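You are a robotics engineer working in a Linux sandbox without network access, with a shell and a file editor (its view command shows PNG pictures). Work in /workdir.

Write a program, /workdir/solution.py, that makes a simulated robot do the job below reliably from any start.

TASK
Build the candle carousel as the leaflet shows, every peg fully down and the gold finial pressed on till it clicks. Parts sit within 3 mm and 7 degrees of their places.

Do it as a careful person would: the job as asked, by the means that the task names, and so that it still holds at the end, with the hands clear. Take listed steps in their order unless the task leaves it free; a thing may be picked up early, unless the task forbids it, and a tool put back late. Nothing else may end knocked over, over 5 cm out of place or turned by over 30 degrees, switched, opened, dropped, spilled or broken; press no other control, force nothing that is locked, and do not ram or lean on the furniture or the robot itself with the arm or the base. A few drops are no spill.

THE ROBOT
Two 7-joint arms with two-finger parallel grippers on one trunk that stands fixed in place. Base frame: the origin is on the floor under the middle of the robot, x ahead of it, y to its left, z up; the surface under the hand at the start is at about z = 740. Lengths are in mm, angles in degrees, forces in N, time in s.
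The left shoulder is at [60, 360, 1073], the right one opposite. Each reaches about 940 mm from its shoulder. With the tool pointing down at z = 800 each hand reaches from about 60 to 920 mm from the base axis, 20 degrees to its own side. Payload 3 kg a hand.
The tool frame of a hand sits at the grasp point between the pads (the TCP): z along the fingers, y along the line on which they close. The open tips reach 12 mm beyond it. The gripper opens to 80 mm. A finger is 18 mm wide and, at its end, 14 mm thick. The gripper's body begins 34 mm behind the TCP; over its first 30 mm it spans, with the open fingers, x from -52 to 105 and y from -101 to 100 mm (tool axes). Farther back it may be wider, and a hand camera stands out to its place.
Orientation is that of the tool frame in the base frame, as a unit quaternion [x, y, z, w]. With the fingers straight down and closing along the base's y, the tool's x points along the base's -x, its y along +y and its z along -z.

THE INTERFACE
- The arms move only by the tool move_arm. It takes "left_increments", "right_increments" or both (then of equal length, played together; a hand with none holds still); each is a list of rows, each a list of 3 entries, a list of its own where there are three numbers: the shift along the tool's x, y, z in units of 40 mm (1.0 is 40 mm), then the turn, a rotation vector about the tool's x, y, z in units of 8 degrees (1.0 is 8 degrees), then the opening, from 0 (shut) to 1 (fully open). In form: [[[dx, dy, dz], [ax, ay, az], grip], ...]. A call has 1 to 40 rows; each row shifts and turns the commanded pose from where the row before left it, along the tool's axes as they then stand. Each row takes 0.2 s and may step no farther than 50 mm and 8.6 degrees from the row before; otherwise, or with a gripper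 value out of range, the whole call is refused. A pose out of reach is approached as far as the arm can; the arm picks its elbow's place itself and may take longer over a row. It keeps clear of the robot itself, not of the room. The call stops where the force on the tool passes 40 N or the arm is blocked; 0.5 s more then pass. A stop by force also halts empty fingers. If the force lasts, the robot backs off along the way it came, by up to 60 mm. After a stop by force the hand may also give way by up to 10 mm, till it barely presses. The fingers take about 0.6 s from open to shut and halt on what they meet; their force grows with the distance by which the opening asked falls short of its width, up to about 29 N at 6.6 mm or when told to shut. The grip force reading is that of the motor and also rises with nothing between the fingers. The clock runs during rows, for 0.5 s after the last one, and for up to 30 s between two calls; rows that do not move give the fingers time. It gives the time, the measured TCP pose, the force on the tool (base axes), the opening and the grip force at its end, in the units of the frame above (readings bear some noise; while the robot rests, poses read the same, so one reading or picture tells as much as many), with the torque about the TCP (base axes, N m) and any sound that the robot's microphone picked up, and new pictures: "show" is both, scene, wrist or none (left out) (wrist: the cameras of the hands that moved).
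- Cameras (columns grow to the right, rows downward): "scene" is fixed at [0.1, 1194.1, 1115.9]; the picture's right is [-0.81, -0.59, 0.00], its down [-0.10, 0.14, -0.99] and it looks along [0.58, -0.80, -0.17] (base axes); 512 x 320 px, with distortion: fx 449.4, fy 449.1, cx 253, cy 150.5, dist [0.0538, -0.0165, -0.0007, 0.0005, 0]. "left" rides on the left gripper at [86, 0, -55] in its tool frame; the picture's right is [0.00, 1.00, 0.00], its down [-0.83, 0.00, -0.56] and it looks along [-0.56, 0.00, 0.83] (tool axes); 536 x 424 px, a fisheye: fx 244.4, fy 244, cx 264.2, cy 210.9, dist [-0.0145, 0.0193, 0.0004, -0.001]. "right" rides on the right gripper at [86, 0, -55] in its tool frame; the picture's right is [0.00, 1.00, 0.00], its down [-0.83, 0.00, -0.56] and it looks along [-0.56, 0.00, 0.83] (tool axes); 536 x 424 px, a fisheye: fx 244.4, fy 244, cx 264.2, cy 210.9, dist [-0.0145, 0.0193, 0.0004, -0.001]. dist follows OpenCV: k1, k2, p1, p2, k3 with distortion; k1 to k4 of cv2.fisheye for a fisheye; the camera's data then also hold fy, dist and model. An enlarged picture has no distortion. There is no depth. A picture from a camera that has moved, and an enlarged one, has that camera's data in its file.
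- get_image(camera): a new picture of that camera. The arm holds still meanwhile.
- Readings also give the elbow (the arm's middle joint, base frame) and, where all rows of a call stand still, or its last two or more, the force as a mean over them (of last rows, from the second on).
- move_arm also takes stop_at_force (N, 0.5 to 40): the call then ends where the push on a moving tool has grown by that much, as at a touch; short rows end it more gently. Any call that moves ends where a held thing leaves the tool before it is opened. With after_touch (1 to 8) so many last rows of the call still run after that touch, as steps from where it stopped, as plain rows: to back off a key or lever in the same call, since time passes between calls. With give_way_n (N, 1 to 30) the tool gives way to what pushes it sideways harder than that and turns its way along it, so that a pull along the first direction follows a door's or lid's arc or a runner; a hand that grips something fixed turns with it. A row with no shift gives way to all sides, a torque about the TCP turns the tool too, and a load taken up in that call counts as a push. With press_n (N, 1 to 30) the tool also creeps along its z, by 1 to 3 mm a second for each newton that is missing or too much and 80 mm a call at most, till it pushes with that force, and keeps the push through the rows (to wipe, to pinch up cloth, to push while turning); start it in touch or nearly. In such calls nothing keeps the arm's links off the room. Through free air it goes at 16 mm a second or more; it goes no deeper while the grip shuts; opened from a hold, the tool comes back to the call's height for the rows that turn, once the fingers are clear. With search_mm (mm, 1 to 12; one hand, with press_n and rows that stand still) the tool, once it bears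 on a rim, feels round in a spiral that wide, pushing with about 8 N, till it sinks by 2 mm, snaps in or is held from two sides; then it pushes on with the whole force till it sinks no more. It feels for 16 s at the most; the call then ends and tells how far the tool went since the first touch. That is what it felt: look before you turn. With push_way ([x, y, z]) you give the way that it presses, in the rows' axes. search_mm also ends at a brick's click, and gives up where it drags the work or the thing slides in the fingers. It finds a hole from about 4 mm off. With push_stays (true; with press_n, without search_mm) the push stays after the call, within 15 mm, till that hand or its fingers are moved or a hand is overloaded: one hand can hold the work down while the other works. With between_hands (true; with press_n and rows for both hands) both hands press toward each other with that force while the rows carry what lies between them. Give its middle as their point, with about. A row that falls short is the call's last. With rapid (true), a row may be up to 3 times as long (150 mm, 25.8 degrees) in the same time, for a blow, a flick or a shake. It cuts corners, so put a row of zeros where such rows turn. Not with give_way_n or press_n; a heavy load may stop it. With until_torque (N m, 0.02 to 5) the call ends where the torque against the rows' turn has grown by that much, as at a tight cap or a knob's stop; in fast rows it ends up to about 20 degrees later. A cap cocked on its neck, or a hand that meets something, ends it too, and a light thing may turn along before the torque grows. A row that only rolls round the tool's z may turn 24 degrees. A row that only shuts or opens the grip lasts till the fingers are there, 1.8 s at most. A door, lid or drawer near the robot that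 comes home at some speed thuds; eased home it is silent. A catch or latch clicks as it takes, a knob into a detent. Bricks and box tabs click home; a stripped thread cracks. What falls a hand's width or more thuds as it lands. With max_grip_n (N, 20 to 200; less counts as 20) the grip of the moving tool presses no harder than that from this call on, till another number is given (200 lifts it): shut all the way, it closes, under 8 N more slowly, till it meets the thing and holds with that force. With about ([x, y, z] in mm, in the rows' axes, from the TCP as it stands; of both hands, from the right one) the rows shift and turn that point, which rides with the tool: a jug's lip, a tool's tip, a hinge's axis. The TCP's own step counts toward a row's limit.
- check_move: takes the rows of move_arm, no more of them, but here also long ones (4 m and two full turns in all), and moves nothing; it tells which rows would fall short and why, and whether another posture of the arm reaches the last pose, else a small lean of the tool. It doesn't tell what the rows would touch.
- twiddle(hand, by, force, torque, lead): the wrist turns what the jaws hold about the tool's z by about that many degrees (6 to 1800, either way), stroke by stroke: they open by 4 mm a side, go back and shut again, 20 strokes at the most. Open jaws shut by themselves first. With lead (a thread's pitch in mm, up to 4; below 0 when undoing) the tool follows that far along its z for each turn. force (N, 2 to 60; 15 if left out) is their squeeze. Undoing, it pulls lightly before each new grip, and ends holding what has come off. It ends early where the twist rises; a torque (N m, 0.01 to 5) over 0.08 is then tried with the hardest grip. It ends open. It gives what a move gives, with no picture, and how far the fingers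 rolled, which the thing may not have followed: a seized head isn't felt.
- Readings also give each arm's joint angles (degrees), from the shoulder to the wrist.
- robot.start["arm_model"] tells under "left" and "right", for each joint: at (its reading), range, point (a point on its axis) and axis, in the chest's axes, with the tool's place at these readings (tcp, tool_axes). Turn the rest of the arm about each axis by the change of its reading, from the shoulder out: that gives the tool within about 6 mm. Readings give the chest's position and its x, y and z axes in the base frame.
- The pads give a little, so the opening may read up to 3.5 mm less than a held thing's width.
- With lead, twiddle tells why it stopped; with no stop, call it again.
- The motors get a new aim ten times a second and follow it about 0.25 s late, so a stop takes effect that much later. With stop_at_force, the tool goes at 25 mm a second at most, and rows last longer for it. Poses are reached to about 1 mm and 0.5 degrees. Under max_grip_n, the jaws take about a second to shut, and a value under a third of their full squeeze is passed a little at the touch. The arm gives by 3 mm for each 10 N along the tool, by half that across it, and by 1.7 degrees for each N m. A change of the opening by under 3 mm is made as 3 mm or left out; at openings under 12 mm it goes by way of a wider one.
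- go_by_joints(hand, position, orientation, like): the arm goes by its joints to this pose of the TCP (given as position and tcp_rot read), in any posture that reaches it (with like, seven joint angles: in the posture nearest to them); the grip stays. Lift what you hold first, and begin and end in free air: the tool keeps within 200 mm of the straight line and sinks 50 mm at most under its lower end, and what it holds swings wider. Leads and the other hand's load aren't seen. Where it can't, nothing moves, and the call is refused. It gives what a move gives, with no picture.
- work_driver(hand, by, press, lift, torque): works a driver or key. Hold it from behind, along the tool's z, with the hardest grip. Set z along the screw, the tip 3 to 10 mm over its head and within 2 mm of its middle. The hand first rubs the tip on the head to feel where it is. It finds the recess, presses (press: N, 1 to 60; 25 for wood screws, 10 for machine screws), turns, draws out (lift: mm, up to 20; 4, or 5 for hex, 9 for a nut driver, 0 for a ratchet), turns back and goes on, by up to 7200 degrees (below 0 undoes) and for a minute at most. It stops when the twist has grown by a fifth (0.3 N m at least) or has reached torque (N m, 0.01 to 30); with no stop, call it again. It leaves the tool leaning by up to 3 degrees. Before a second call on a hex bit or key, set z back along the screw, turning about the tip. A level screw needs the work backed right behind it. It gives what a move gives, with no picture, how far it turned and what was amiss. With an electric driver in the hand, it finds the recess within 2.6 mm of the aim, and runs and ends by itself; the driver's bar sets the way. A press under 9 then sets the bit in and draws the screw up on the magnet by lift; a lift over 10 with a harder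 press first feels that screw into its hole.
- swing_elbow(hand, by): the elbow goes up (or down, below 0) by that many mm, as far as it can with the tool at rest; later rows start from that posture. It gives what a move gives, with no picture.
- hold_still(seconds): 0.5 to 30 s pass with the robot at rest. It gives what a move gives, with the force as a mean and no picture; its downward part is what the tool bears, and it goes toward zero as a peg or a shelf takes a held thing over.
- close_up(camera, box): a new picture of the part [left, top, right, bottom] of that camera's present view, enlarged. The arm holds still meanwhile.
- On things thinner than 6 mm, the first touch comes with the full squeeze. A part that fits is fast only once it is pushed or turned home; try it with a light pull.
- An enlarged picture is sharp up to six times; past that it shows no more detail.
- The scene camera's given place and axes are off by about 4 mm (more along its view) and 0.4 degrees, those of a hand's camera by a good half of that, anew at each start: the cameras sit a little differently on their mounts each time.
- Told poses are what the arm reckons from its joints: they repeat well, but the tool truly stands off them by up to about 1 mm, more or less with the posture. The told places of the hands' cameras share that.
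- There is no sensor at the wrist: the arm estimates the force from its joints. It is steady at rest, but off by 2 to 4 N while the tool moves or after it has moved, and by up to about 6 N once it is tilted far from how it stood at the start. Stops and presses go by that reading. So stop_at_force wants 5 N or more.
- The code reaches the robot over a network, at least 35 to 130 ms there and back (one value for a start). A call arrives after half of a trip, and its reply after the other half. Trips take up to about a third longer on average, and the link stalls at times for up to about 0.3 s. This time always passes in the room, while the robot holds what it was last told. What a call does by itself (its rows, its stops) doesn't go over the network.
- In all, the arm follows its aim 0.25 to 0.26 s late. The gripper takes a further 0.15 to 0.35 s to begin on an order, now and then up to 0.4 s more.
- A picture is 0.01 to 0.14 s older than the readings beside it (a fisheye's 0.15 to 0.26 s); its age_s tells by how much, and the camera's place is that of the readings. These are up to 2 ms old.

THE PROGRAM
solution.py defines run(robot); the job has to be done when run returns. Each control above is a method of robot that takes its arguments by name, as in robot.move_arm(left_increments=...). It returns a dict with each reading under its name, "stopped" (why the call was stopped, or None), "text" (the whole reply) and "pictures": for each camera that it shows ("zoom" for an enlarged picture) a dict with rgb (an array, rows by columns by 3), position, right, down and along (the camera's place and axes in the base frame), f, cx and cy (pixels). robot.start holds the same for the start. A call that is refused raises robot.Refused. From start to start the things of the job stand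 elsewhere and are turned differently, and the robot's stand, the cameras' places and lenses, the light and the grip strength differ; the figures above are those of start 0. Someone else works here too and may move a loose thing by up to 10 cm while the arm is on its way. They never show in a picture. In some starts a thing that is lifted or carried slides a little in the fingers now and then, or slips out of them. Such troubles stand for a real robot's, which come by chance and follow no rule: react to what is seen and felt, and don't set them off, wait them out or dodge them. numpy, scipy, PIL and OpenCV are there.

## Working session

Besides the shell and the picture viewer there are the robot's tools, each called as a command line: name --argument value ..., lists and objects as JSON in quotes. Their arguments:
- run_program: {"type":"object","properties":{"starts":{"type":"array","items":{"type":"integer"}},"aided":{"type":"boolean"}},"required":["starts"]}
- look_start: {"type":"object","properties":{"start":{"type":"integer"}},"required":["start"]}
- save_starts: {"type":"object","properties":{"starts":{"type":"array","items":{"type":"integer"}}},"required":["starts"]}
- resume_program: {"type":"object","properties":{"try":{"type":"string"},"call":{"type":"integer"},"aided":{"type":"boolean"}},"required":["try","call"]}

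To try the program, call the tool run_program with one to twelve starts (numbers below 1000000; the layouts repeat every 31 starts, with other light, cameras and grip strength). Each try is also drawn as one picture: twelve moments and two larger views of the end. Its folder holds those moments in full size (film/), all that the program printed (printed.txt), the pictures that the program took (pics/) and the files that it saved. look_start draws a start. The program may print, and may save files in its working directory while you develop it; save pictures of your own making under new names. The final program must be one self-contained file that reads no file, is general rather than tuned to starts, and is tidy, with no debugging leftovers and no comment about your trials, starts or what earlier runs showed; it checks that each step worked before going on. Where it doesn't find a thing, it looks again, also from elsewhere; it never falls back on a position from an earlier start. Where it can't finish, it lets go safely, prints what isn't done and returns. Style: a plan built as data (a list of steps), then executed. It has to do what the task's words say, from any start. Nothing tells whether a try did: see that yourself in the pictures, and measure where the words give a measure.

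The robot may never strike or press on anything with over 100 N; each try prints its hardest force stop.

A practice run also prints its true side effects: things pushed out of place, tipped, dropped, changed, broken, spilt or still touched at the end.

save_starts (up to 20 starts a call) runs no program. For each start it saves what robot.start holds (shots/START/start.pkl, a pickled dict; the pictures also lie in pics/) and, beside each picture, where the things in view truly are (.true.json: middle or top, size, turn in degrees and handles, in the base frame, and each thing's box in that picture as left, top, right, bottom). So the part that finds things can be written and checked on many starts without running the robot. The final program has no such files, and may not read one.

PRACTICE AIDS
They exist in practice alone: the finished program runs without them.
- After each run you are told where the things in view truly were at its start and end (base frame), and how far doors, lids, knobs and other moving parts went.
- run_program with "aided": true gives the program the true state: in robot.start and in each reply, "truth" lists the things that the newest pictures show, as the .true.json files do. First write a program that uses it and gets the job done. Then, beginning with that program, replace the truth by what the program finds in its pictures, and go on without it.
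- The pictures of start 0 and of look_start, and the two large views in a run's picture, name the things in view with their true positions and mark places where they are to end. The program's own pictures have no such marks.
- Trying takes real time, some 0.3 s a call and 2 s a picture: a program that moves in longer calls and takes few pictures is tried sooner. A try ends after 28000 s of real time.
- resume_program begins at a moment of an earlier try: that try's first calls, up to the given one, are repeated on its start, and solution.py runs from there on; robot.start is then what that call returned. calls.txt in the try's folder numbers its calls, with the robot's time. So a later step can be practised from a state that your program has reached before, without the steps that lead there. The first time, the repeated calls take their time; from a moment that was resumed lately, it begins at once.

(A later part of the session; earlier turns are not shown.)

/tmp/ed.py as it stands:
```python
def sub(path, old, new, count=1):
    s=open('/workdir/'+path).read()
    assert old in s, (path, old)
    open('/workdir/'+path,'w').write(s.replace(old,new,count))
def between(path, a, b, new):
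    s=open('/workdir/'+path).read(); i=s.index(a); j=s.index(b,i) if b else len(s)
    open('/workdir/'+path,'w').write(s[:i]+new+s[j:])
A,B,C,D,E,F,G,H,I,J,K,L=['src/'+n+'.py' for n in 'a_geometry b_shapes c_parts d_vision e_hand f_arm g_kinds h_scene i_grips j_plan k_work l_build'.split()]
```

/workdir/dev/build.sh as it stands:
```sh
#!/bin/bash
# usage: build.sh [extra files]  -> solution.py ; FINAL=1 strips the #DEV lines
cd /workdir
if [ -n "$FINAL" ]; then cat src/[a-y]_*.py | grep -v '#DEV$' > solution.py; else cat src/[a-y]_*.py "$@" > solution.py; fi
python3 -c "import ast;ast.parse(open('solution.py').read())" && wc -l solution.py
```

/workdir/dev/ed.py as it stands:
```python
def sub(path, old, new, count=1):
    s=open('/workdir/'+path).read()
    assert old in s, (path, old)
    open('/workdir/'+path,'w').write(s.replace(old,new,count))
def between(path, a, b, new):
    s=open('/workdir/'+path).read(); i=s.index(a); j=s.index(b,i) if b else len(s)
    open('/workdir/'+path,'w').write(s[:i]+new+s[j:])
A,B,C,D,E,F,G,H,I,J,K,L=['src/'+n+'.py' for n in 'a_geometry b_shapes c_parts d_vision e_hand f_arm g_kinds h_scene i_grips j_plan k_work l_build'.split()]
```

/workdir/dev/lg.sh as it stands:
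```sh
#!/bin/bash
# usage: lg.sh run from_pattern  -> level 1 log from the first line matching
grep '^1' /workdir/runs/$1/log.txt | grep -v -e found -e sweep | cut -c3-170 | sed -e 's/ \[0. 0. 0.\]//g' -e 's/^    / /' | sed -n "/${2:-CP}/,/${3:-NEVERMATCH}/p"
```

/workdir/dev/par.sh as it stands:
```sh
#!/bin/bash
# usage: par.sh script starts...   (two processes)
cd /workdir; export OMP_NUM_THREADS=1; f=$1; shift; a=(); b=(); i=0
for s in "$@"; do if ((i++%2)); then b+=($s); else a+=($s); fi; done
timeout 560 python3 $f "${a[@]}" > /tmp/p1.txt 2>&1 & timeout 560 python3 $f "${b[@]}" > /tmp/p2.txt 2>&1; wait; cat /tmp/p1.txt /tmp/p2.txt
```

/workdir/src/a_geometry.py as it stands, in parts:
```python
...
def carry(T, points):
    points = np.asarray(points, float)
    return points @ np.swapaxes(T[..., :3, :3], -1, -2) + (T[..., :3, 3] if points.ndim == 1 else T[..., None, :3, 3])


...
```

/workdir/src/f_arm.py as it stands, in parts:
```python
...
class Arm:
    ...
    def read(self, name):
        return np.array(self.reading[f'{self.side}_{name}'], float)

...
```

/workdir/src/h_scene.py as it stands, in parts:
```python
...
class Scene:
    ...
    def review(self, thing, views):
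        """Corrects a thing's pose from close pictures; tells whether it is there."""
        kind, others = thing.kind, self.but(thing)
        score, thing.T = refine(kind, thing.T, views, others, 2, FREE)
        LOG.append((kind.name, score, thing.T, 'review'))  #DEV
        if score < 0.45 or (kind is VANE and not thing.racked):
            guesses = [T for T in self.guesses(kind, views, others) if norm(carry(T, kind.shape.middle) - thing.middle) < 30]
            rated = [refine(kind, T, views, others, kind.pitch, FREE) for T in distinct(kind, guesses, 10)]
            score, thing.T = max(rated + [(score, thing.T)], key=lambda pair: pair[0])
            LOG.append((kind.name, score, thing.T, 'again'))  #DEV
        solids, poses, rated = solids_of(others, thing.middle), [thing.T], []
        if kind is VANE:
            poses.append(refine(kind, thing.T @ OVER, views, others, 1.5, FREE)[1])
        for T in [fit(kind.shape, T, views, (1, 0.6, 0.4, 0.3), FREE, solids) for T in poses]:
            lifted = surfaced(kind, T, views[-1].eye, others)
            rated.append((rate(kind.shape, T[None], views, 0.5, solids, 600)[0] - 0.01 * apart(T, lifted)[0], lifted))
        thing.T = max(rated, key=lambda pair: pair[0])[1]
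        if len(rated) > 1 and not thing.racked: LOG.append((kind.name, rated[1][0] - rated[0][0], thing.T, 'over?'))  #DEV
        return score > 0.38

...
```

View /workdir/view/a.png

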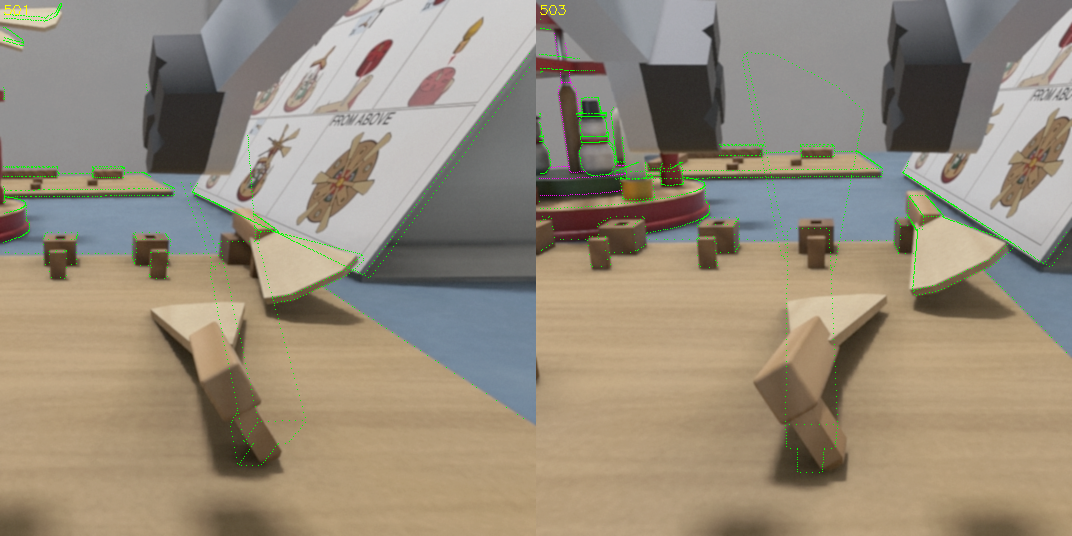

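```bash
cd /workdir; cat > /tmp/e.py <<'E'
exec(open('/workdir/dev/ed.py').read())
sub(H,"""            guesses = [T for T in self.guesses(kind, views, others) if norm(carry(T, kind.shape.middle) - thing.middle) < 30]
""","""            guesses = self.guesses(kind, views, others)
            guesses = [T for T in guesses if norm((carry(T, kind.shape.middle) - thing.middle)[:2]) < 32]
""")
E
python /tmp/e.py; dev/build.sh dev/dbg.py; ls /tmp/scene*.pkl | wc -l; dev/par.sh dev/t_plan.py 0 1 2 4 6 10 11 13 21 23 27 29 5 16 25 28
```

```text
2459 solution.py
15
0 [654.  48.] h117: | turn l31/30B | snow l31w19/30 r29w19/30 l45w19/45 | pill l0/0 l15/15 l0/0 | cand r15/15 r0/0 l30/30 | cano l0/0 | hub r15/15 | fini r4/90 | vane r18w9/15 r18w9/15 l3w9/0 r18w9/15 r17w9r8^/0 SLIDE[-60.   0.] r18w9/15 26s
2 [641. 124.] h31: | turn l29/45B | snow l30w19/30 l29w19/30 l3w23>L[717. 227.] l19w19/75B | pill l0/0 l1/0 l0/0 | cand r0/0 l15/15 l15/15 | cano l1/0 | hub r15/15 | fini r38/45 | vane l18w9/15 l18w9/15 l9w9r16^/0 r18w9/15 r36w2r10^~>H9/0 SLIDE[-60.   0.] r18w9/15 17s
6 [616.  95.] h7: | turn l15/15B | snow l45w19/45 l30w19/30 r30w19/30 | pill l15/15 l15/15 l15/15 | cand r15/15 l14/15 r15/15 | cano l0/0 | hub r0/0 | fini r7/90 | vane r18w9/15 r19w9/15 r18w9/15 r16w9r16^/0 r19w2r28^~>H9/8 l18w9r22^/0 18s
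11 [682.  -1.] h11: | turn l15/15B | snow l30w19/30 l30w19/30 l18w12r15~>L[683. 243.] r19w19/75B | pill l0/0 l15/15 l15/15 | cand r16/15 r1/0 r15/15 | cano l0/0 | hub r15/15 | fini r7/90 | vane r19w9/15 r19w9/15 r7w9r8^/0 r19w9/15 r19w9/15 r5w10r8^>H2>H9/0 16s
21 [689.  -0.] h39: | turn l30/30B | snow l30w19/30 l1w19!!>L[790. 470.] l30w19/30 CLEAR pillar[827. 433.]t90 l13w23r15~>H19/45 | pill l1/0 l1/0 l0/90 | cand r0/0 r0/0 r0/0 | cano l1/0 | hub r30/30B | fini r21r15~>L[ 704. -496.] r39/45 | vane r18w9/15 r20w9r16^/0 r29w9r22^/15 r46w2r28^~>H9/0 SLIDE[-90.   0.] r3w9/0 r18w9/15B 25s
27 [625.  85.] h21: | turn l15/15B | snow l30w19/30 r30w19/30 l29w12r15~>H23>L[ 577. -427.] r49w19/45 | pill l15/15 l15/15 l15/15 | cand r15/15 l30/30 r0/0 | cano l0/0 | hub r0/0 | fini r21/60B | vane l15w9r16^/0 r19w9/15 r19w9/15 r4w9/0 r27w2r28^~>H9/0 r17w10r45^~>H2>H9/0 21s
Traceback (most recent call last):
  File "/workdir/dev/t_plan.py", line 50, in <module>
    simulate(load_scene(f'/tmp/scene{s}.pkl'),[arm_of(s,k) for k in ('left','right')],s)
             ~~~~~~~~~~^^^^^^^^^^^^^^^^^^^^^^
  File "<string>", line 5, in load_scene
FileNotFoundError: [Errno 2] No such file or directory: '/tmp/scene5.pkl'
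1 [683.  -0.] h11: | turn l15/15B | snow l48w19/45 l31w19/30 r24w19/75B | pill l0/0 l15/15 l15/15 | cand r16/15 r1/0 r0/0 | cano l0/0 | hub r0/0 | fini r21/60B | vane r19w9/15 r19w9/15 r4w9/0 r19w9/15 l17w10r49^~>H2>H9/0 SLIDE[-30.   0.] r3w9/0 25s
4 [634.  75.] h8: | turn l30/30B | snow r30w19/30 l0w23>L[597. 507.] l49w19/45 l30w60~>H19/45 | pill l0/0 l0/0 l15/15 | cand r15/15 r0/0 l30/30 | cano l0/0 | hub r15/15 | fini r17/45 | vane r18w9/15 l4w9/0 r19w9/15 r19w9/15 l36w10r45^~>H2>H9/0 SLIDE[-30.   0.] r12w9/8 20s
10 [631.  19.] h108: | turn l5/15B | snow r31w19/30 l30w19/30 l44w19/45 | pill l14/15 l15/15 l15/15 | cand r15/15 r1/0 r16/15 | cano l1/0 | hub r0/0 | fini r8/90 | vane r18w9/15 r18w9/15 l3w9/0 l3w9/0 r13w2r28^~>H9/8 r17w10r45^~>H2>H9/0B 18s
13 [661. -36.] h2: | turn l15/15B | snow l30w19/30 r30w19/30 l45w19/45B | pill l1/0 l14/15 l15/15 | cand r10/15 r12/15 r15/15 | cano l2/0 | hub r14/0 | fini r37/45 | vane r17w9/15 r4w9/0 r18w9r8^/15 r17w9/15 r18w9r8^/15 r32w9r8^/15 16s
23 [675. -12.] h110: | turn l15/15B | snow l45w19/45 r43w19/45 r29w19/30 | pill l0/0 l15/15 l15/15 | cand r15/15 r0/0 r0/0 | cano l0/0 | hub r16/30 | fini r10/90 | vane r18w9/15 r18w9/15 r17w9r16^/0 r18w9/15 r19w10r15^~>H2>H9/0 SLIDE[-30.   0.] r25w9/22 18s
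29 [635.  99.] h13: | turn l15/15B | snow l29w19/30 l47w19/45 l48w19/45 | pill l0/0 l1/0 l15/15 | cand r15/15 r0/0 l15/15 | cano l1/0 | hub r10/15 | fini r8/75B | vane l18w9/15 l3w9/0 r18w9/15 r18w9/15 r25w9/22 SLIDE[-60.   0.] r18w9/15 18s
Traceback (most recent call last):
  File "/workdir/dev/t_plan.py", line 50, in <module>
    simulate(load_scene(f'/tmp/scene{s}.pkl'),[arm_of(s,k) for k in ('left','right')],s)
             ~~~~~~~~~~^^^^^^^^^^^^^^^^^^^^^^
  File "<string>", line 5, in load_scene
FileNotFoundError: [Errno 2] No such file or directory: '/tmp/scene16.pkl'
```

run_program --starts '[191,202,211,214,190,205,207,213,204]'

```text
start 191: the program ran to its end; ended at 1062 s after 581 calls; force stops 0; side effects: none; picture: runs/033_start191/film.png
truly, at the start (base frame, mm): carousel plinth middle [641.0, 117.0, 756.0], turned 53.0 degrees; carousel turntable middle [742.0, 530.0, 818.0], turned 171.0 degrees; carousel snowman middle [525.0, 466.0, 778.0], turned -151.0 degrees; carousel snowman middle [512.0, 331.0, 778.0], turned 80.0 degrees; carousel snowman middle [769.0, 432.0, 778.0], turned 176.0 degrees; carousel pillar middle [520.0, 507.0, 801.0], turned -85.0 degrees; carousel pillar middle [575.0, 511.0, 801.0], turned -85.0 degrees; carousel pillar middle [629.0, 516.0, 801.0], turned -85.0 degrees; carousel canopy middle [668.0, 377.0, 760.0], turned -85.0 degrees; vane hub middle [723.0, -328.0, 764.0], turned 3.0 degrees; carousel vane middle [496.0, -183.0, 754.0], turned -79.0 degrees; carousel vane middle [554.0, -165.0, 763.0], turned -86.0 degrees; carousel vane middle [604.0, -162.0, 763.0], turned -86.0 degrees; carousel vane middle [654.0, -158.0, 763.0], turned -86.0 degrees; carousel vane middle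 [703.0, -155.0, 763.0], turned -86.0 degrees; carousel vane middle [801.0, -295.0, 748.0], turned 89.0 degrees
truly, at the end (base frame, mm): carousel plinth middle [618.0, 96.0, 756.0], turned 50.0 degrees; carousel turntable middle [618.0, 96.0, 818.0], turned 171.0 degrees; carousel snowman middle [623.0, 126.0, 793.0], turned 58.0 degrees; carousel snowman middle [590.0, 85.0, 793.0], turned 43.0 degrees; carousel snowman middle [641.0, 77.0, 793.0], turned 77.0 degrees; carousel pillar middle [566.0, 140.0, 800.0], turned -62.0 degrees; carousel pillar middle [606.0, 29.0, 800.0], turned 138.0 degrees; carousel pillar middle [682.0, 119.0, 800.0], turned -99.0 degrees; carousel canopy middle [634.0, 102.0, 844.0], turned -70.0 degrees; vane hub middle [618.0, 96.0, 885.0], turned -71.0 degrees; carousel vane middle [685.0, 83.0, 893.0], turned -11.0 degrees; carousel vane middle [574.0, 45.0, 892.0], turned -131.0 degrees; carousel vane middle [641.0, 32.0, 893.0], turned -71.0 degrees; carousel vane middle [551.0, 109.0, 892.0], turned 169.0 degrees; carousel vane middle [596.0, 161.0, 892.0], turned 109.0 degrees; carousel vane middle [663.0, 148.0, 893.0], turned 49.0 degrees
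The carousel is built.
built 19 real 2773 MB 366

start 202: the program ran to its end; ended at 1129 s after 639 calls; force stops 1, the hardest at 40 N; side effects: none; picture: runs/033_start202/film.png
truly, at the start (base frame, mm): carousel plinth middle [606.0, 160.0, 756.0], turned 7.0 degrees; carousel turntable middle [707.0, 546.0, 818.0], turned 87.0 degrees; carousel snowman middle [562.0, 587.0, 770.0], turned 66.0 degrees; carousel snowman middle [527.0, 321.0, 778.0], turned -167.0 degrees; carousel snowman middle [725.0, 436.0, 778.0], turned 151.0 degrees; carousel pillar middle [479.0, 532.0, 801.0], turned -89.0 degrees; carousel pillar middle [534.0, 532.0, 801.0], turned -89.0 degrees; carousel pillar middle [589.0, 533.0, 801.0], turned -89.0 degrees; carousel canopy middle [618.0, 391.0, 760.0], turned -89.0 degrees; vane hub middle [620.0, -210.0, 764.0], turned 131.0 degrees; carousel vane middle [449.0, -50.0, 763.0], turned -95.0 degrees; carousel vane middle [499.0, -54.0, 763.0], turned -95.0 degrees; carousel vane middle [548.0, -58.0, 763.0], turned -95.0 degrees; carousel vane middle [598.0, -63.0, 763.0], turned -95.0 degrees; carousel vane middle [648.0, -67.0, 763.0], turned -95.0 degrees; carousel vane middle [698.0, -71.0, 763.0], turned -95.0 degrees
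truly, at the end (base frame, mm): carousel plinth middle [447.0, 184.0, 756.0], turned 7.0 degrees; carousel turntable middle [447.0, 184.0, 818.0], turned 7.0 degrees; carousel snowman middle [451.0, 154.0, 793.0], turned -88.0 degrees; carousel snowman middle [471.0, 202.0, 793.0], turned -180.0 degrees; carousel snowman middle [420.0, 196.0, 793.0], turned -127.0 degrees; carousel pillar middle [439.0, 251.0, 800.0], turned -139.0 degrees; carousel pillar middle [393.0, 143.0, 800.0], turned 164.0 degrees; carousel pillar middle [510.0, 157.0, 800.0], turned -126.0 degrees; carousel canopy middle [463.0, 177.0, 844.0], turned -113.0 degrees; vane hub middle [447.0, 184.0, 885.0], turned 6.0 degrees; carousel vane middle [515.0, 191.0, 893.0], turned 6.0 degrees; carousel vane middle [487.0, 129.0, 893.0], turned -54.0 degrees; carousel vane middle [419.0, 122.0, 893.0], turned -114.0 degrees; carousel vane middle [475.0, 247.0, 892.0], turned 66.0 degrees; carousel vane middle [379.0, 177.0, 892.0], turned -174.0 degrees; carousel vane middle [407.0, 240.0, 892.0], turned 126.0 degrees
a finial is not where it was.
the vane has tipped in the fingers.
the vane has shifted in the fingers.
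The carousel is built.
built 19 real 2820 MB 470

start 211: the program ran to its end; ended at 971 s after 544 calls; force stops 0; side effects: none; picture: runs/033_start211/film.png
truly, at the start (base frame, mm): carousel plinth middle [652.0, 85.0, 756.0], turned -136.0 degrees; carousel turntable middle [854.0, 429.0, 810.0], turned 126.0 degrees; carousel snowman middle [549.0, 385.0, 778.0], turned -28.0 degrees; carousel snowman middle [601.0, 358.0, 778.0], turned -155.0 degrees; carousel snowman middle [640.0, 439.0, 778.0], turned 0.0 degrees; carousel pillar middle [561.0, 484.0, 801.0], turned -89.0 degrees; carousel pillar middle [616.0, 485.0, 801.0], turned -89.0 degrees; carousel pillar middle [671.0, 486.0, 801.0], turned -89.0 degrees; carousel canopy middle [700.0, 344.0, 760.0], turned -89.0 degrees; vane hub middle [788.0, -293.0, 764.0], turned -48.0 degrees; carousel vane middle [542.0, -179.0, 763.0], turned -92.0 degrees; carousel vane middle [592.0, -181.0, 763.0], turned -92.0 degrees; carousel vane middle [642.0, -182.0, 763.0], turned -92.0 degrees; carousel vane middle [692.0, -183.0, 763.0], turned -92.0 degrees; carousel vane middle [742.0, -185.0, 763.0], turned -92.0 degrees; carousel vane middle [792.0, -186.0, 763.0], turned -92.0 degrees
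truly, at the end (base frame, mm): carousel plinth middle [632.0, 76.0, 756.0], turned -135.0 degrees; carousel turntable middle [632.0, 76.0, 818.0], turned -15.0 degrees; carousel snowman middle [611.0, 97.0, 793.0], turned -114.0 degrees; carousel snowman middle [661.0, 83.0, 793.0], turned -162.0 degrees; carousel snowman middle [624.0, 47.0, 793.0], turned -21.0 degrees; carousel pillar middle [567.0, 58.0, 800.0], turned 144.0 degrees; carousel pillar middle [650.0, 141.0, 800.0], turned -118.0 degrees; carousel pillar middle [681.0, 28.0, 800.0], turned -144.0 degrees; carousel canopy middle [645.0, 63.0, 844.0], turned -135.0 degrees; vane hub middle [632.0, 75.0, 885.0], turned 164.0 degrees; carousel vane middle [583.0, 28.0, 893.0], turned -136.0 degrees; carousel vane middle [698.0, 57.0, 892.0], turned -16.0 degrees; carousel vane middle [616.0, 142.0, 892.0], turned 104.0 degrees; carousel vane middle [567.0, 94.0, 893.0], turned 164.0 degrees; carousel vane middle [649.0, 9.0, 892.0], turned -76.0 degrees; carousel vane middle [681.0, 123.0, 892.0], turned 44.0 degrees
The carousel is built.
built 19 real 2478 MB 422

start 214: the program ran to its end; ended at 1085 s after 611 calls; force stops 1, the hardest at 40 N; side effects: none; picture: runs/033_start214/film.png
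truly, at the start (base frame, mm): carousel plinth middle [749.0, 18.0, 756.0], turned 164.0 degrees; carousel turntable middle [942.0, 450.0, 818.0], turned 77.0 degrees; carousel snowman middle [646.0, 229.0, 778.0], turned -80.0 degrees; carousel snowman middle [720.0, 276.0, 778.0], turned -116.0 degrees; carousel snowman middle [657.0, 378.0, 778.0], turned -106.0 degrees; carousel pillar middle [686.0, 438.0, 801.0], turned -93.0 degrees; carousel pillar middle [741.0, 436.0, 801.0], turned -93.0 degrees; carousel pillar middle [796.0, 433.0, 801.0], turned -93.0 degrees; carousel canopy middle [817.0, 290.0, 760.0], turned -93.0 degrees; vane hub middle [938.0, -357.0, 764.0], turned 1.0 degrees; carousel vane middle [670.0, -199.0, 763.0], turned -90.0 degrees; carousel vane middle [720.0, -199.0, 763.0], turned -90.0 degrees; carousel vane middle [770.0, -199.0, 763.0], turned -90.0 degrees; carousel vane middle [820.0, -199.0, 763.0], turned -90.0 degrees; carousel vane middle [870.0, -199.0, 763.0], turned -90.0 degrees; carousel vane middle [920.0, -199.0, 763.0], turned -90.0 degrees
truly, at the end (base frame, mm): carousel plinth middle [689.0, 4.0, 756.0], turned 164.0 degrees; carousel turntable middle [689.0, 4.0, 818.0], turned -77.0 degrees; carousel snowman middle [710.0, -18.0, 793.0], turned -33.0 degrees; carousel snowman middle [660.0, -3.0, 793.0], turned 24.0 degrees; carousel snowman middle [698.0, 33.0, 793.0], turned 168.0 degrees; carousel pillar middle [755.0, 21.0, 800.0], turned -91.0 degrees; carousel pillar middle [641.0, 53.0, 800.0], turned -103.0 degrees; carousel pillar middle [670.0, -61.0, 800.0], turned -7.0 degrees; carousel canopy middle [706.0, 9.0, 844.0], turned -76.0 degrees; vane hub middle [689.0, 4.0, 885.0], turned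 -16.0 degrees; carousel vane middle [673.0, 70.0, 893.0], turned 104.0 degrees; carousel vane middle [738.0, 51.0, 893.0], turned 44.0 degrees; carousel vane middle [623.0, 23.0, 893.0], turned 164.0 degrees; carousel vane middle [755.0, -15.0, 892.0], turned -16.0 degrees; carousel vane middle [640.0, -43.0, 892.0], turned -136.0 degrees; carousel vane middle [705.0, -62.0, 892.0], turned -76.0 degrees
The carousel is built.
built 19 real 2608 MB 426

start 190: the program ran to its end; ended at 1144 s after 655 calls; force stops 0; side effects: cc vane0 is still touched; picture: runs/033_start190/film.png
truly, at the start (base frame, mm): carousel plinth middle [724.0, 51.0, 756.0], turned -81.0 degrees; carousel turntable middle [903.0, 371.0, 810.0], turned -109.0 degrees; carousel snowman middle [588.0, 245.0, 770.0], turned 23.0 degrees; carousel snowman middle [884.0, 153.0, 751.0], turned 0.0 degrees; carousel snowman middle [693.0, 282.0, 759.0], turned 90.0 degrees; carousel pillar middle [630.0, 440.0, 801.0], turned -90.0 degrees; carousel pillar middle [685.0, 440.0, 801.0], turned -90.0 degrees; carousel pillar middle [740.0, 440.0, 801.0], turned -90.0 degrees; carousel canopy middle [768.0, 298.0, 760.0], turned -90.0 degrees; vane hub middle [847.0, -327.0, 764.0], turned 158.0 degrees; carousel vane middle [586.0, -156.0, 754.0], turned -110.0 degrees; carousel vane middle [661.0, -156.0, 763.0], turned -98.0 degrees; carousel vane middle [711.0, -164.0, 763.0], turned -98.0 degrees; carousel vane middle [760.0, -171.0, 763.0], turned -98.0 degrees; carousel vane middle [810.0, -178.0, 763.0], turned -98.0 degrees; carousel vane middle [859.0, -185.0, 763.0], turned -98.0 degrees
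truly, at the end (base frame, mm): carousel plinth middle [635.0, 76.0, 756.0], turned -82.0 degrees; carousel turntable middle [635.0, 76.0, 818.0], turned 159.0 degrees; carousel snowman middle [654.0, 53.0, 793.0], turned 145.0 degrees; carousel snowman middle [606.0, 71.0, 793.0], turned -168.0 degrees; carousel snowman middle [646.0, 104.0, 793.0], turned 33.0 degrees; carousel pillar middle [593.0, 130.0, 800.0], turned -80.0 degrees; carousel pillar middle [610.0, 13.0, 800.0], turned 66.0 degrees; carousel pillar middle [703.0, 86.0, 800.0], turned 19.0 degrees; carousel canopy middle [653.0, 78.0, 844.0], turned -82.0 degrees; vane hub middle [636.0, 76.0, 886.0], turned -81.0 degrees; carousel vane middle [606.0, -63.0, 1020.0], turned 152.0 degrees; carousel vane middle [700.0, 52.0, 891.0], turned -21.0 degrees; carousel vane middle [625.0, 144.0, 891.0], turned 99.0 degrees; carousel vane middle [583.0, 33.0, 896.0], turned -141.0 degrees; carousel vane middle [689.0, 119.0, 889.0], turned 39.0 degrees; carousel vane middle [861.0, -186.0, 762.0], turned -98.0 degrees
the candle did not go in.
a part slipped out of the right hand.
)
  File "solution.py", line 783, in <genexpr>
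    return all(self.note(self.robot.move_arm(**self.rows(part), **options), part[-1]) for part in parts)
                         ~~~~~~~~~~~~~~~~~~~^^^^^^^^^^^^^^^^^^^^^^^^^^^^^^
  File "solution.py", line 2375, in call
    try: out = getattr(s.r, name)(**kw)
               ~~~~~~~~~~~~~~~~~~^^^^^^
           ~~~~~~~~~~~~^^
Refused: row 3 steps farther than a row can; nothing moved

built 17 real 2766 MB 418

start 205: the program ran to its end; ended at 1095 s after 600 calls; force stops 0; side effects: none; picture: runs/033_start205/film.png
truly, at the start (base frame, mm): carousel plinth middle [781.0, 73.0, 756.0], turned 99.0 degrees; carousel turntable middle [835.0, 450.0, 818.0], turned 47.0 degrees; carousel snowman middle [597.0, 256.0, 778.0], turned -47.0 degrees; carousel snowman middle [647.0, 411.0, 764.0], turned 0.0 degrees; carousel snowman middle [587.0, 347.0, 770.0], turned -29.0 degrees; carousel pillar middle [630.0, 440.0, 801.0], turned -89.0 degrees; carousel pillar middle [685.0, 440.0, 801.0], turned -90.0 degrees; carousel pillar middle [740.0, 440.0, 801.0], turned -90.0 degrees; carousel canopy middle [767.0, 298.0, 760.0], turned -90.0 degrees; vane hub middle [840.0, -266.0, 764.0], turned 90.0 degrees; carousel vane middle [603.0, -140.0, 763.0], turned -95.0 degrees; carousel vane middle [653.0, -145.0, 763.0], turned -95.0 degrees; carousel vane middle [703.0, -149.0, 763.0], turned -95.0 degrees; carousel vane middle [752.0, -154.0, 763.0], turned -95.0 degrees; carousel vane middle [802.0, -159.0, 763.0], turned -95.0 degrees; carousel vane middle [852.0, -163.0, 763.0], turned -95.0 degrees
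truly, at the end (base frame, mm): carousel plinth middle [645.0, 64.0, 756.0], turned 102.0 degrees; carousel turntable middle [645.0, 64.0, 818.0], turned -139.0 degrees; carousel snowman middle [625.0, 87.0, 793.0], turned 11.0 degrees; carousel snowman middle [675.0, 70.0, 793.0], turned 169.0 degrees; carousel snowman middle [635.0, 36.0, 793.0], turned 22.0 degrees; carousel pillar middle [578.0, 50.0, 800.0], turned 116.0 degrees; carousel pillar middle [666.0, 129.0, 800.0], turned -122.0 degrees; carousel pillar middle [690.0, 14.0, 800.0], turned -50.0 degrees; carousel canopy middle [657.0, 51.0, 844.0], turned -138.0 degrees; vane hub middle [645.0, 64.0, 885.0], turned 41.0 degrees; carousel vane middle [696.0, 110.0, 892.0], turned 41.0 degrees; carousel vane middle [594.0, 19.0, 893.0], turned -139.0 degrees; carousel vane middle [580.0, 86.0, 892.0], turned 161.0 degrees; carousel vane middle [631.0, 132.0, 891.0], turned 101.0 degrees; carousel vane middle [709.0, 43.0, 893.0], turned -19.0 degrees; carousel vane middle [658.0, -2.0, 894.0], turned -79.0 degrees
a part slipped out of the left hand.
The carousel is built.
built 19 real 2800 MB 468

start 207: the program ran to its end; ended at 1341 s after 750 calls; force stops 0; side effects: none; picture: runs/033_start207/film.png
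truly, at the start (base frame, mm): carousel plinth middle [782.0, -10.0, 756.0], turned -51.0 degrees; carousel turntable middle [940.0, 413.0, 810.0], turned -157.0 degrees; carousel snowman middle [826.0, 381.0, 759.0], turned -178.0 degrees; carousel snowman middle [651.0, 225.0, 778.0], turned 59.0 degrees; carousel snowman middle [847.0, 368.0, 778.0], turned 35.0 degrees; carousel pillar middle [687.0, 376.0, 801.0], turned -92.0 degrees; carousel pillar middle [742.0, 374.0, 801.0], turned -92.0 degrees; carousel pillar middle [796.0, 372.0, 801.0], turned -92.0 degrees; carousel canopy middle [819.0, 229.0, 760.0], turned -92.0 degrees; vane hub middle [906.0, -361.0, 764.0], turned 165.0 degrees; carousel vane middle [636.0, -291.0, 753.0], turned -126.0 degrees; carousel vane middle [720.0, -249.0, 762.0], turned -90.0 degrees; carousel vane middle [681.0, -441.0, 750.0], turned -147.0 degrees; carousel vane middle [771.0, -452.0, 750.0], turned -86.0 degrees; carousel vane middle [870.0, -249.0, 763.0], turned -90.0 degrees; carousel vane middle [920.0, -249.0, 763.0], turned -90.0 degrees
truly, at the end (base frame, mm): carousel plinth middle [687.0, 0.0, 756.0], turned -50.0 degrees; carousel turntable middle [687.0, 0.0, 818.0], turned 69.0 degrees; carousel snowman middle [715.0, -11.0, 793.0], turned -128.0 degrees; carousel snowman middle [664.0, -19.0, 793.0], turned -150.0 degrees; carousel snowman middle [682.0, 30.0, 793.0], turned -136.0 degrees; carousel pillar middle [623.0, 24.0, 800.0], turned -147.0 degrees; carousel pillar middle [698.0, -67.0, 800.0], turned -64.0 degrees; carousel pillar middle [739.0, 43.0, 800.0], turned -85.0 degrees; carousel canopy middle [700.0, 10.0, 844.0], turned -50.0 degrees; vane hub middle [687.0, 0.0, 885.0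], turned 130.0 degrees; carousel vane middle [754.0, 12.0, 892.0], turned 10.0 degrees; carousel vane middle [731.0, -52.0, 893.0], turned -50.0 degrees; carousel vane middle [642.0, 52.0, 892.0], turned 130.0 degrees; carousel vane middle [709.0, 64.0, 892.0], turned 70.0 degrees; carousel vane middle [664.0, -64.0, 893.0], turned -110.0 degrees; carousel vane middle [620.0, -13.0, 892.0], turned -170.0 degrees
a snowman is not where it was.
The carousel is built.
built 19 real 3180 MB 470

start 213: the program ran to its end; ended at 1189 s after 649 calls; force stops 0; side effects: none; picture: runs/033_start213/film.png
truly, at the start (base frame, mm): carousel plinth middle [690.0, 51.0, 756.0], turned 171.0 degrees; carousel turntable middle [738.0, 469.0, 818.0], turned -95.0 degrees; carousel snowman middle [488.0, 488.0, 770.0], turned -104.0 degrees; carousel snowman middle [593.0, 347.0, 765.0], turned -92.0 degrees; carousel snowman middle [508.0, 246.0, 778.0], turned 149.0 degrees; carousel pillar middle [531.0, 428.0, 801.0], turned -88.0 degrees; carousel pillar middle [586.0, 430.0, 801.0], turned -88.0 degrees; carousel pillar middle [641.0, 432.0, 801.0], turned -88.0 degrees; carousel canopy middle [673.0, 291.0, 760.0], turned -88.0 degrees; vane hub middle [726.0, -375.0, 764.0], turned -81.0 degrees; carousel vane middle [532.0, -132.0, 750.0], turned -85.0 degrees; carousel vane middle [588.0, -393.0, 750.0], turned 23.0 degrees; carousel vane middle [606.0, -235.0, 758.0], turned -77.0 degrees; carousel vane middle [661.0, -200.0, 763.0], turned -90.0 degrees; carousel vane middle [711.0, -200.0, 763.0], turned -90.0 degrees; carousel vane middle [761.0, -200.0, 763.0], turned -90.0 degrees
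truly, at the end (base frame, mm): carousel plinth middle [625.0, 86.0, 756.0], turned 171.0 degrees; carousel turntable middle [625.0, 86.0, 818.0], turned 172.0 degrees; carousel snowman middle [629.0, 116.0, 793.0], turned -110.0 degrees; carousel snowman middle [649.0, 67.0, 793.0], turned 171.0 degrees; carousel snowman middle [597.0, 75.0, 793.0], turned 34.0 degrees; carousel pillar middle [572.0, 129.0, 800.0], turned -59.0 degrees; carousel pillar middle [614.0, 19.0, 800.0], turned -178.0 degrees; carousel pillar middle [688.0, 111.0, 800.0], turned -110.0 degrees; carousel canopy middle [641.0, 92.0, 844.0], turned -69.0 degrees; vane hub middle [625.0, 86.0, 885.0], turned -129.0 degrees; carousel vane middle [693.0, 75.0, 892.0], turned -9.0 degrees; carousel vane middle [582.0, 33.0, 893.0], turned -129.0 degrees; carousel vane middle [558.0, 97.0, 893.0], turned 171.0 degrees; carousel vane middle [601.0, 150.0, 893.0], turned 111.0 degrees; carousel vane middle [649.0, 22.0, 892.0], turned -69.0 degrees; carousel vane middle [668.0, 139.0, 892.0], turned 51.0 degrees
a part slipped out of the left hand.
The carousel is built.
built 19 real 3069 MB 429

start 204: the program ran to its end; ended at 1214 s after 671 calls; force stops 0; side effects: none; picture: runs/033_start204/film.png
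truly, at the start (base frame, mm): carousel plinth middle [689.0, 0.0, 756.0], turned 7.0 degrees; carousel turntable middle [873.0, 443.0, 807.0], turned 93.0 degrees; carousel snowman middle [559.0, 301.0, 751.0], turned -73.0 degrees; carousel snowman middle [668.0, 237.0, 778.0], turned -28.0 degrees; carousel snowman middle [608.0, 177.0, 778.0], turned 34.0 degrees; carousel pillar middle [626.0, 370.0, 801.0], turned -88.0 degrees; carousel pillar middle [681.0, 371.0, 801.0], turned -88.0 degrees; carousel pillar middle [736.0, 373.0, 801.0], turned -88.0 degrees; carousel canopy middle [767.0, 232.0, 760.0], turned -88.0 degrees; vane hub middle [869.0, -330.0, 764.0], turned 113.0 degrees; carousel vane middle [588.0, -228.0, 750.0], turned 130.0 degrees; carousel vane middle [666.0, -235.0, 763.0], turned -87.0 degrees; carousel vane middle [716.0, -233.0, 763.0], turned -87.0 degrees; carousel vane middle [766.0, -230.0, 763.0], turned -87.0 degrees; carousel vane middle [816.0, -228.0, 763.0], turned -87.0 degrees; carousel vane middle [861.0, -442.0, 750.0], turned -178.0 degrees
truly, at the end (base frame, mm): carousel plinth middle [689.0, -1.0, 756.0], turned 7.0 degrees; carousel turntable middle [689.0, -1.0, 818.0], turned 6.0 degrees; carousel snowman middle [713.0, 17.0, 793.0], turned -89.0 degrees; carousel snowman middle [662.0, 12.0, 793.0], turned -43.0 degrees; carousel snowman middle [692.0, -30.0, 793.0], turned 49.0 degrees; carousel pillar middle [751.0, -28.0, 800.0], turned 62.0 degrees; carousel pillar middle [681.0, 67.0, 800.0], turned -108.0 degrees; carousel pillar middle [634.0, -41.0, 800.0], turned -130.0 degrees; carousel canopy middle [676.0, -11.0, 844.0], turned 126.0 degrees; vane hub middle [689.0, -1.0, 885.0], turned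 67.0 degrees; carousel vane middle [662.0, -64.0, 892.0], turned -113.0 degrees; carousel vane middle [757.0, 7.0, 892.0], turned 7.0 degrees; carousel vane middle [716.0, 62.0, 893.0], turned 67.0 degrees; carousel vane middle [621.0, -9.0, 893.0], turned -173.0 degrees; carousel vane middle [730.0, -56.0, 892.0], turned -53.0 degrees; carousel vane middle [648.0, 54.0, 893.0], turned 127.0 degrees
a part slipped out of the left hand.
a hub is not where it was.
The carousel is built.
built 19 real 2897 MB 339
```

```bash
cd /workdir; tail -32 runs/033_start190/log.txt | cut -c1-200; dev/lg.sh 033_start202 "CP" "fetch" | head -50
```

```text
  File "solution.py", line 2282, in attempt
    action(self, *arguments)
    ~~~~~~^^^^^^^^^^^^^^^^^^
  File "solution.py", line 2274, in advance
    return self.hand_over(arm, *way)
           ~~~~~~~~~~~~~~^^^^^^^^^^^
  File "solution.py", line 2424, in f
    return real(self, *a, **k)
  File "solution.py", line 2103, in hand_over
    self.travel(giver, meeting)
    ~~~~~~~~~~~^^^^^^^^^^^^^^^^
  File "solution.py", line 1745, in travel
    self.fly(arm, T)
    ~~~~~~~~^^^^^^^^
  File "solution.py", line 1731, in fly
    if not arm.go(*self.route(arm, arm.aim, T)):
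           ~~~~~~^^^^^^^^^^^^^^^^^^^^^^^^^^^^^^
  File "solution.py", line 783, in go
    return all(self.note(self.robot.move_arm(**self.rows(part), **options), part[-1]) for part in parts)
  File "solution.py", line 783, in <genexpr>
    return all(self.note(self.robot.move_arm(**self.rows(part), **options), part[-1]) for part in parts)
                         ~~~~~~~~~~~~~~~~~~~^^^^^^^^^^^^^^^^^^^^^^^^^^^^^^
  File "solution.py", line 2375, in call
    try: out = getattr(s.r, name)(**kw)
               ~~~~~~~~~~~~~~~~~~^^^^^^
           ~~~~~~~~~~~~^^
Refused: row 3 steps farther than a row can; nothing moved

CP 0 survey   real 0 MB (115, 110)
 calibrate pads 0.78 [ 1.   0.6 -2. ] [-0.1 -0.   0.1]
 calibrate pads 0.78 [ 1.8 -0.2 -4.4] [-0.1  0.   0.1]
 correct right tray 0.41 [ 568.5 -119.5  740. ] [ 0.   0.  -4.7]
 correct left tray 0.46 [594.  444.5 740. ] [0. 0. 1.]
 correct plinth 0.64 [605.6 161.9 740. ] [  0.    0.  -23.3]
CP 46 draw_near   real 280 MB (296, 227)
CP 46 shove ['plinth', 'plinth']  real 280 MB (296, 227)
 base plinth 0.56 [ 0.7 -2.3 -1. ] [-0.1 -0.  -0.1]
 base plinth 0.52 [ 0.1 -1.1 -0. ] [-0.1  0.  -0.1]
CP 61 fetch ['turntable']  real 349 MB (433, 227)
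CP 68 take  left turntable at [707. 545. 775.] tilt 15 twist 0 w6 firm True [  0.13  -0.5  123.93] real 383 MB (433, 269)
 grip w5.4 turntable 0.71 [ 0.3 -0.3 -0. ] [-0.2 -0.1  0.2]
CP 75 set_in ['turntable'] [446. 183. 747.] tilt 15 blind 4.1 real 408 MB (433, 269)
 grip w5.4 turntable 0.76 [-0.2 -0.1  0. ] [-0.1  0.1  0. ]
 base plinth 0.59 [0.1 0.3 0. ] [-0.  -0.1  0.4]
 down 0.0 0.0  turntable -0.26 [ 0.3 -0.2 -0. ]
 seated turntable 0.70 [-0.2  0.3 -0.3] [-0.  -0.2 -0.1]
CP 85 fetch ['snowman']  real 470 MB (433, 228)
CP 90 take  left snowman at [527. 320. 780.] tilt 30 twist 0 w19 firm True [-4.    0.   43.73] real 491 MB (433, 269)
 grip w18.4 snowman 0.68 [-0.6 -0.2  0.3] [-0.3  0.6 -0.1]
CP 97 set_in ['snowman'] [471. 202. 762.] tilt 31 blind 0.0 real 516 MB (433, 269)
 grip w18.4 snowman 0.45 [ 0.2 -0.  -0. ] [ 0.  -0.2 -0.4]
 base turntable 0.63 [-0.3 -0.2  0. ] [ 0.3 -0.3  0. ]
 down 0.0 0.0  snowman -0.78 [ 0.6  0.2 -0. ]
 seated snowman 0.67 [-0.2  0.2  0.5] [ 0.1 -0.1 -0. ]
CP 107 fetch ['snowman']  real 554 MB (433, 228)
CP 112 take  left snowman at [562. 587. 772.] tilt 30 twist 0 w19 firm True [-7.    0.   43.73] real 573 MB (433, 269)
 grip w18.0 snowman 0.68 [-0.1  0.6  0. ] [0.7 0.2 0.4]
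CP 120 set_in ['snowman'] [450. 154. 762.] tilt 30 blind 0.0 real 596 MB (433, 269)
 grip w18.0 snowman 0.49 [-0.1 -0.1 -0.1] [-0.1  0.3 -0.2]
 base turntable 0.56 [-0.4  1.2  0.3] [-0.2 -0.2  0.3]
 down 0.0 0.0  snowman -0.57 [ 0.5 -1.1 -0. ]
 seated snowman 0.67 [ 0.8 -0.1  0.2] [ 0.  -0.1 -0. ]
CP 131 fetch ['snowman']  real 650 MB (433, 228)
CP 136 take  left snowman at [725. 435. 781.] tilt 45 twist 0 w19 firm True [-1.41  0.   43.41] real 664 MB (433, 269)
 grip w18.6 snowman 0.59 [-0.3 -0.  -0.1] [-0.   0.4  0.1]
CP 143 set_in ['snowman'] [418. 197. 762.] tilt 45 blind 0.0 real 683 MB (433, 269)
 grip w18.4 snowman 0.34 [ 0.5 -0.1 -0.1] [-0.1 -0.5 -0.4]
 base turntable 0.38 [ 1.7 -1.6  0.1] [0.1 0.  0.4]
 down 0.0 0.0  snowman -0.34 [ 0.1  0.6 -0. ]
 seated snowman 0.60 [0.1 0.3 0.2] [-0.1 -0.2  0. ]
CP 154 true_up   real 730 MB (433, 228)
 base plinth 0.53 [-1.3  1.6 -0.2] [ 0.3  0.2 -0.2]
 base turntable 0.45 [ 0.2 -0.1 -0.7] [ 0.2  0.1 -0.2]
 heading lean 0.2 turntable -0.56
CP 159 fetch ['pillar']  real 743 MB (433, 228)
CP 164 take  left pillar at [589. 532. 800.] tilt 15 twist 0 w17 firm True [-0.52  0.   86.93] real 763 MB (433, 269)
 grip w16.0 pillar 0.71 [-0.1 -0.   0.6] [-0.  0. -0.]
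CP 172 set_in ['pillar'] [509. 158. 747.] tilt 15 blind 0.0 real 787 MB (433, 269)
```

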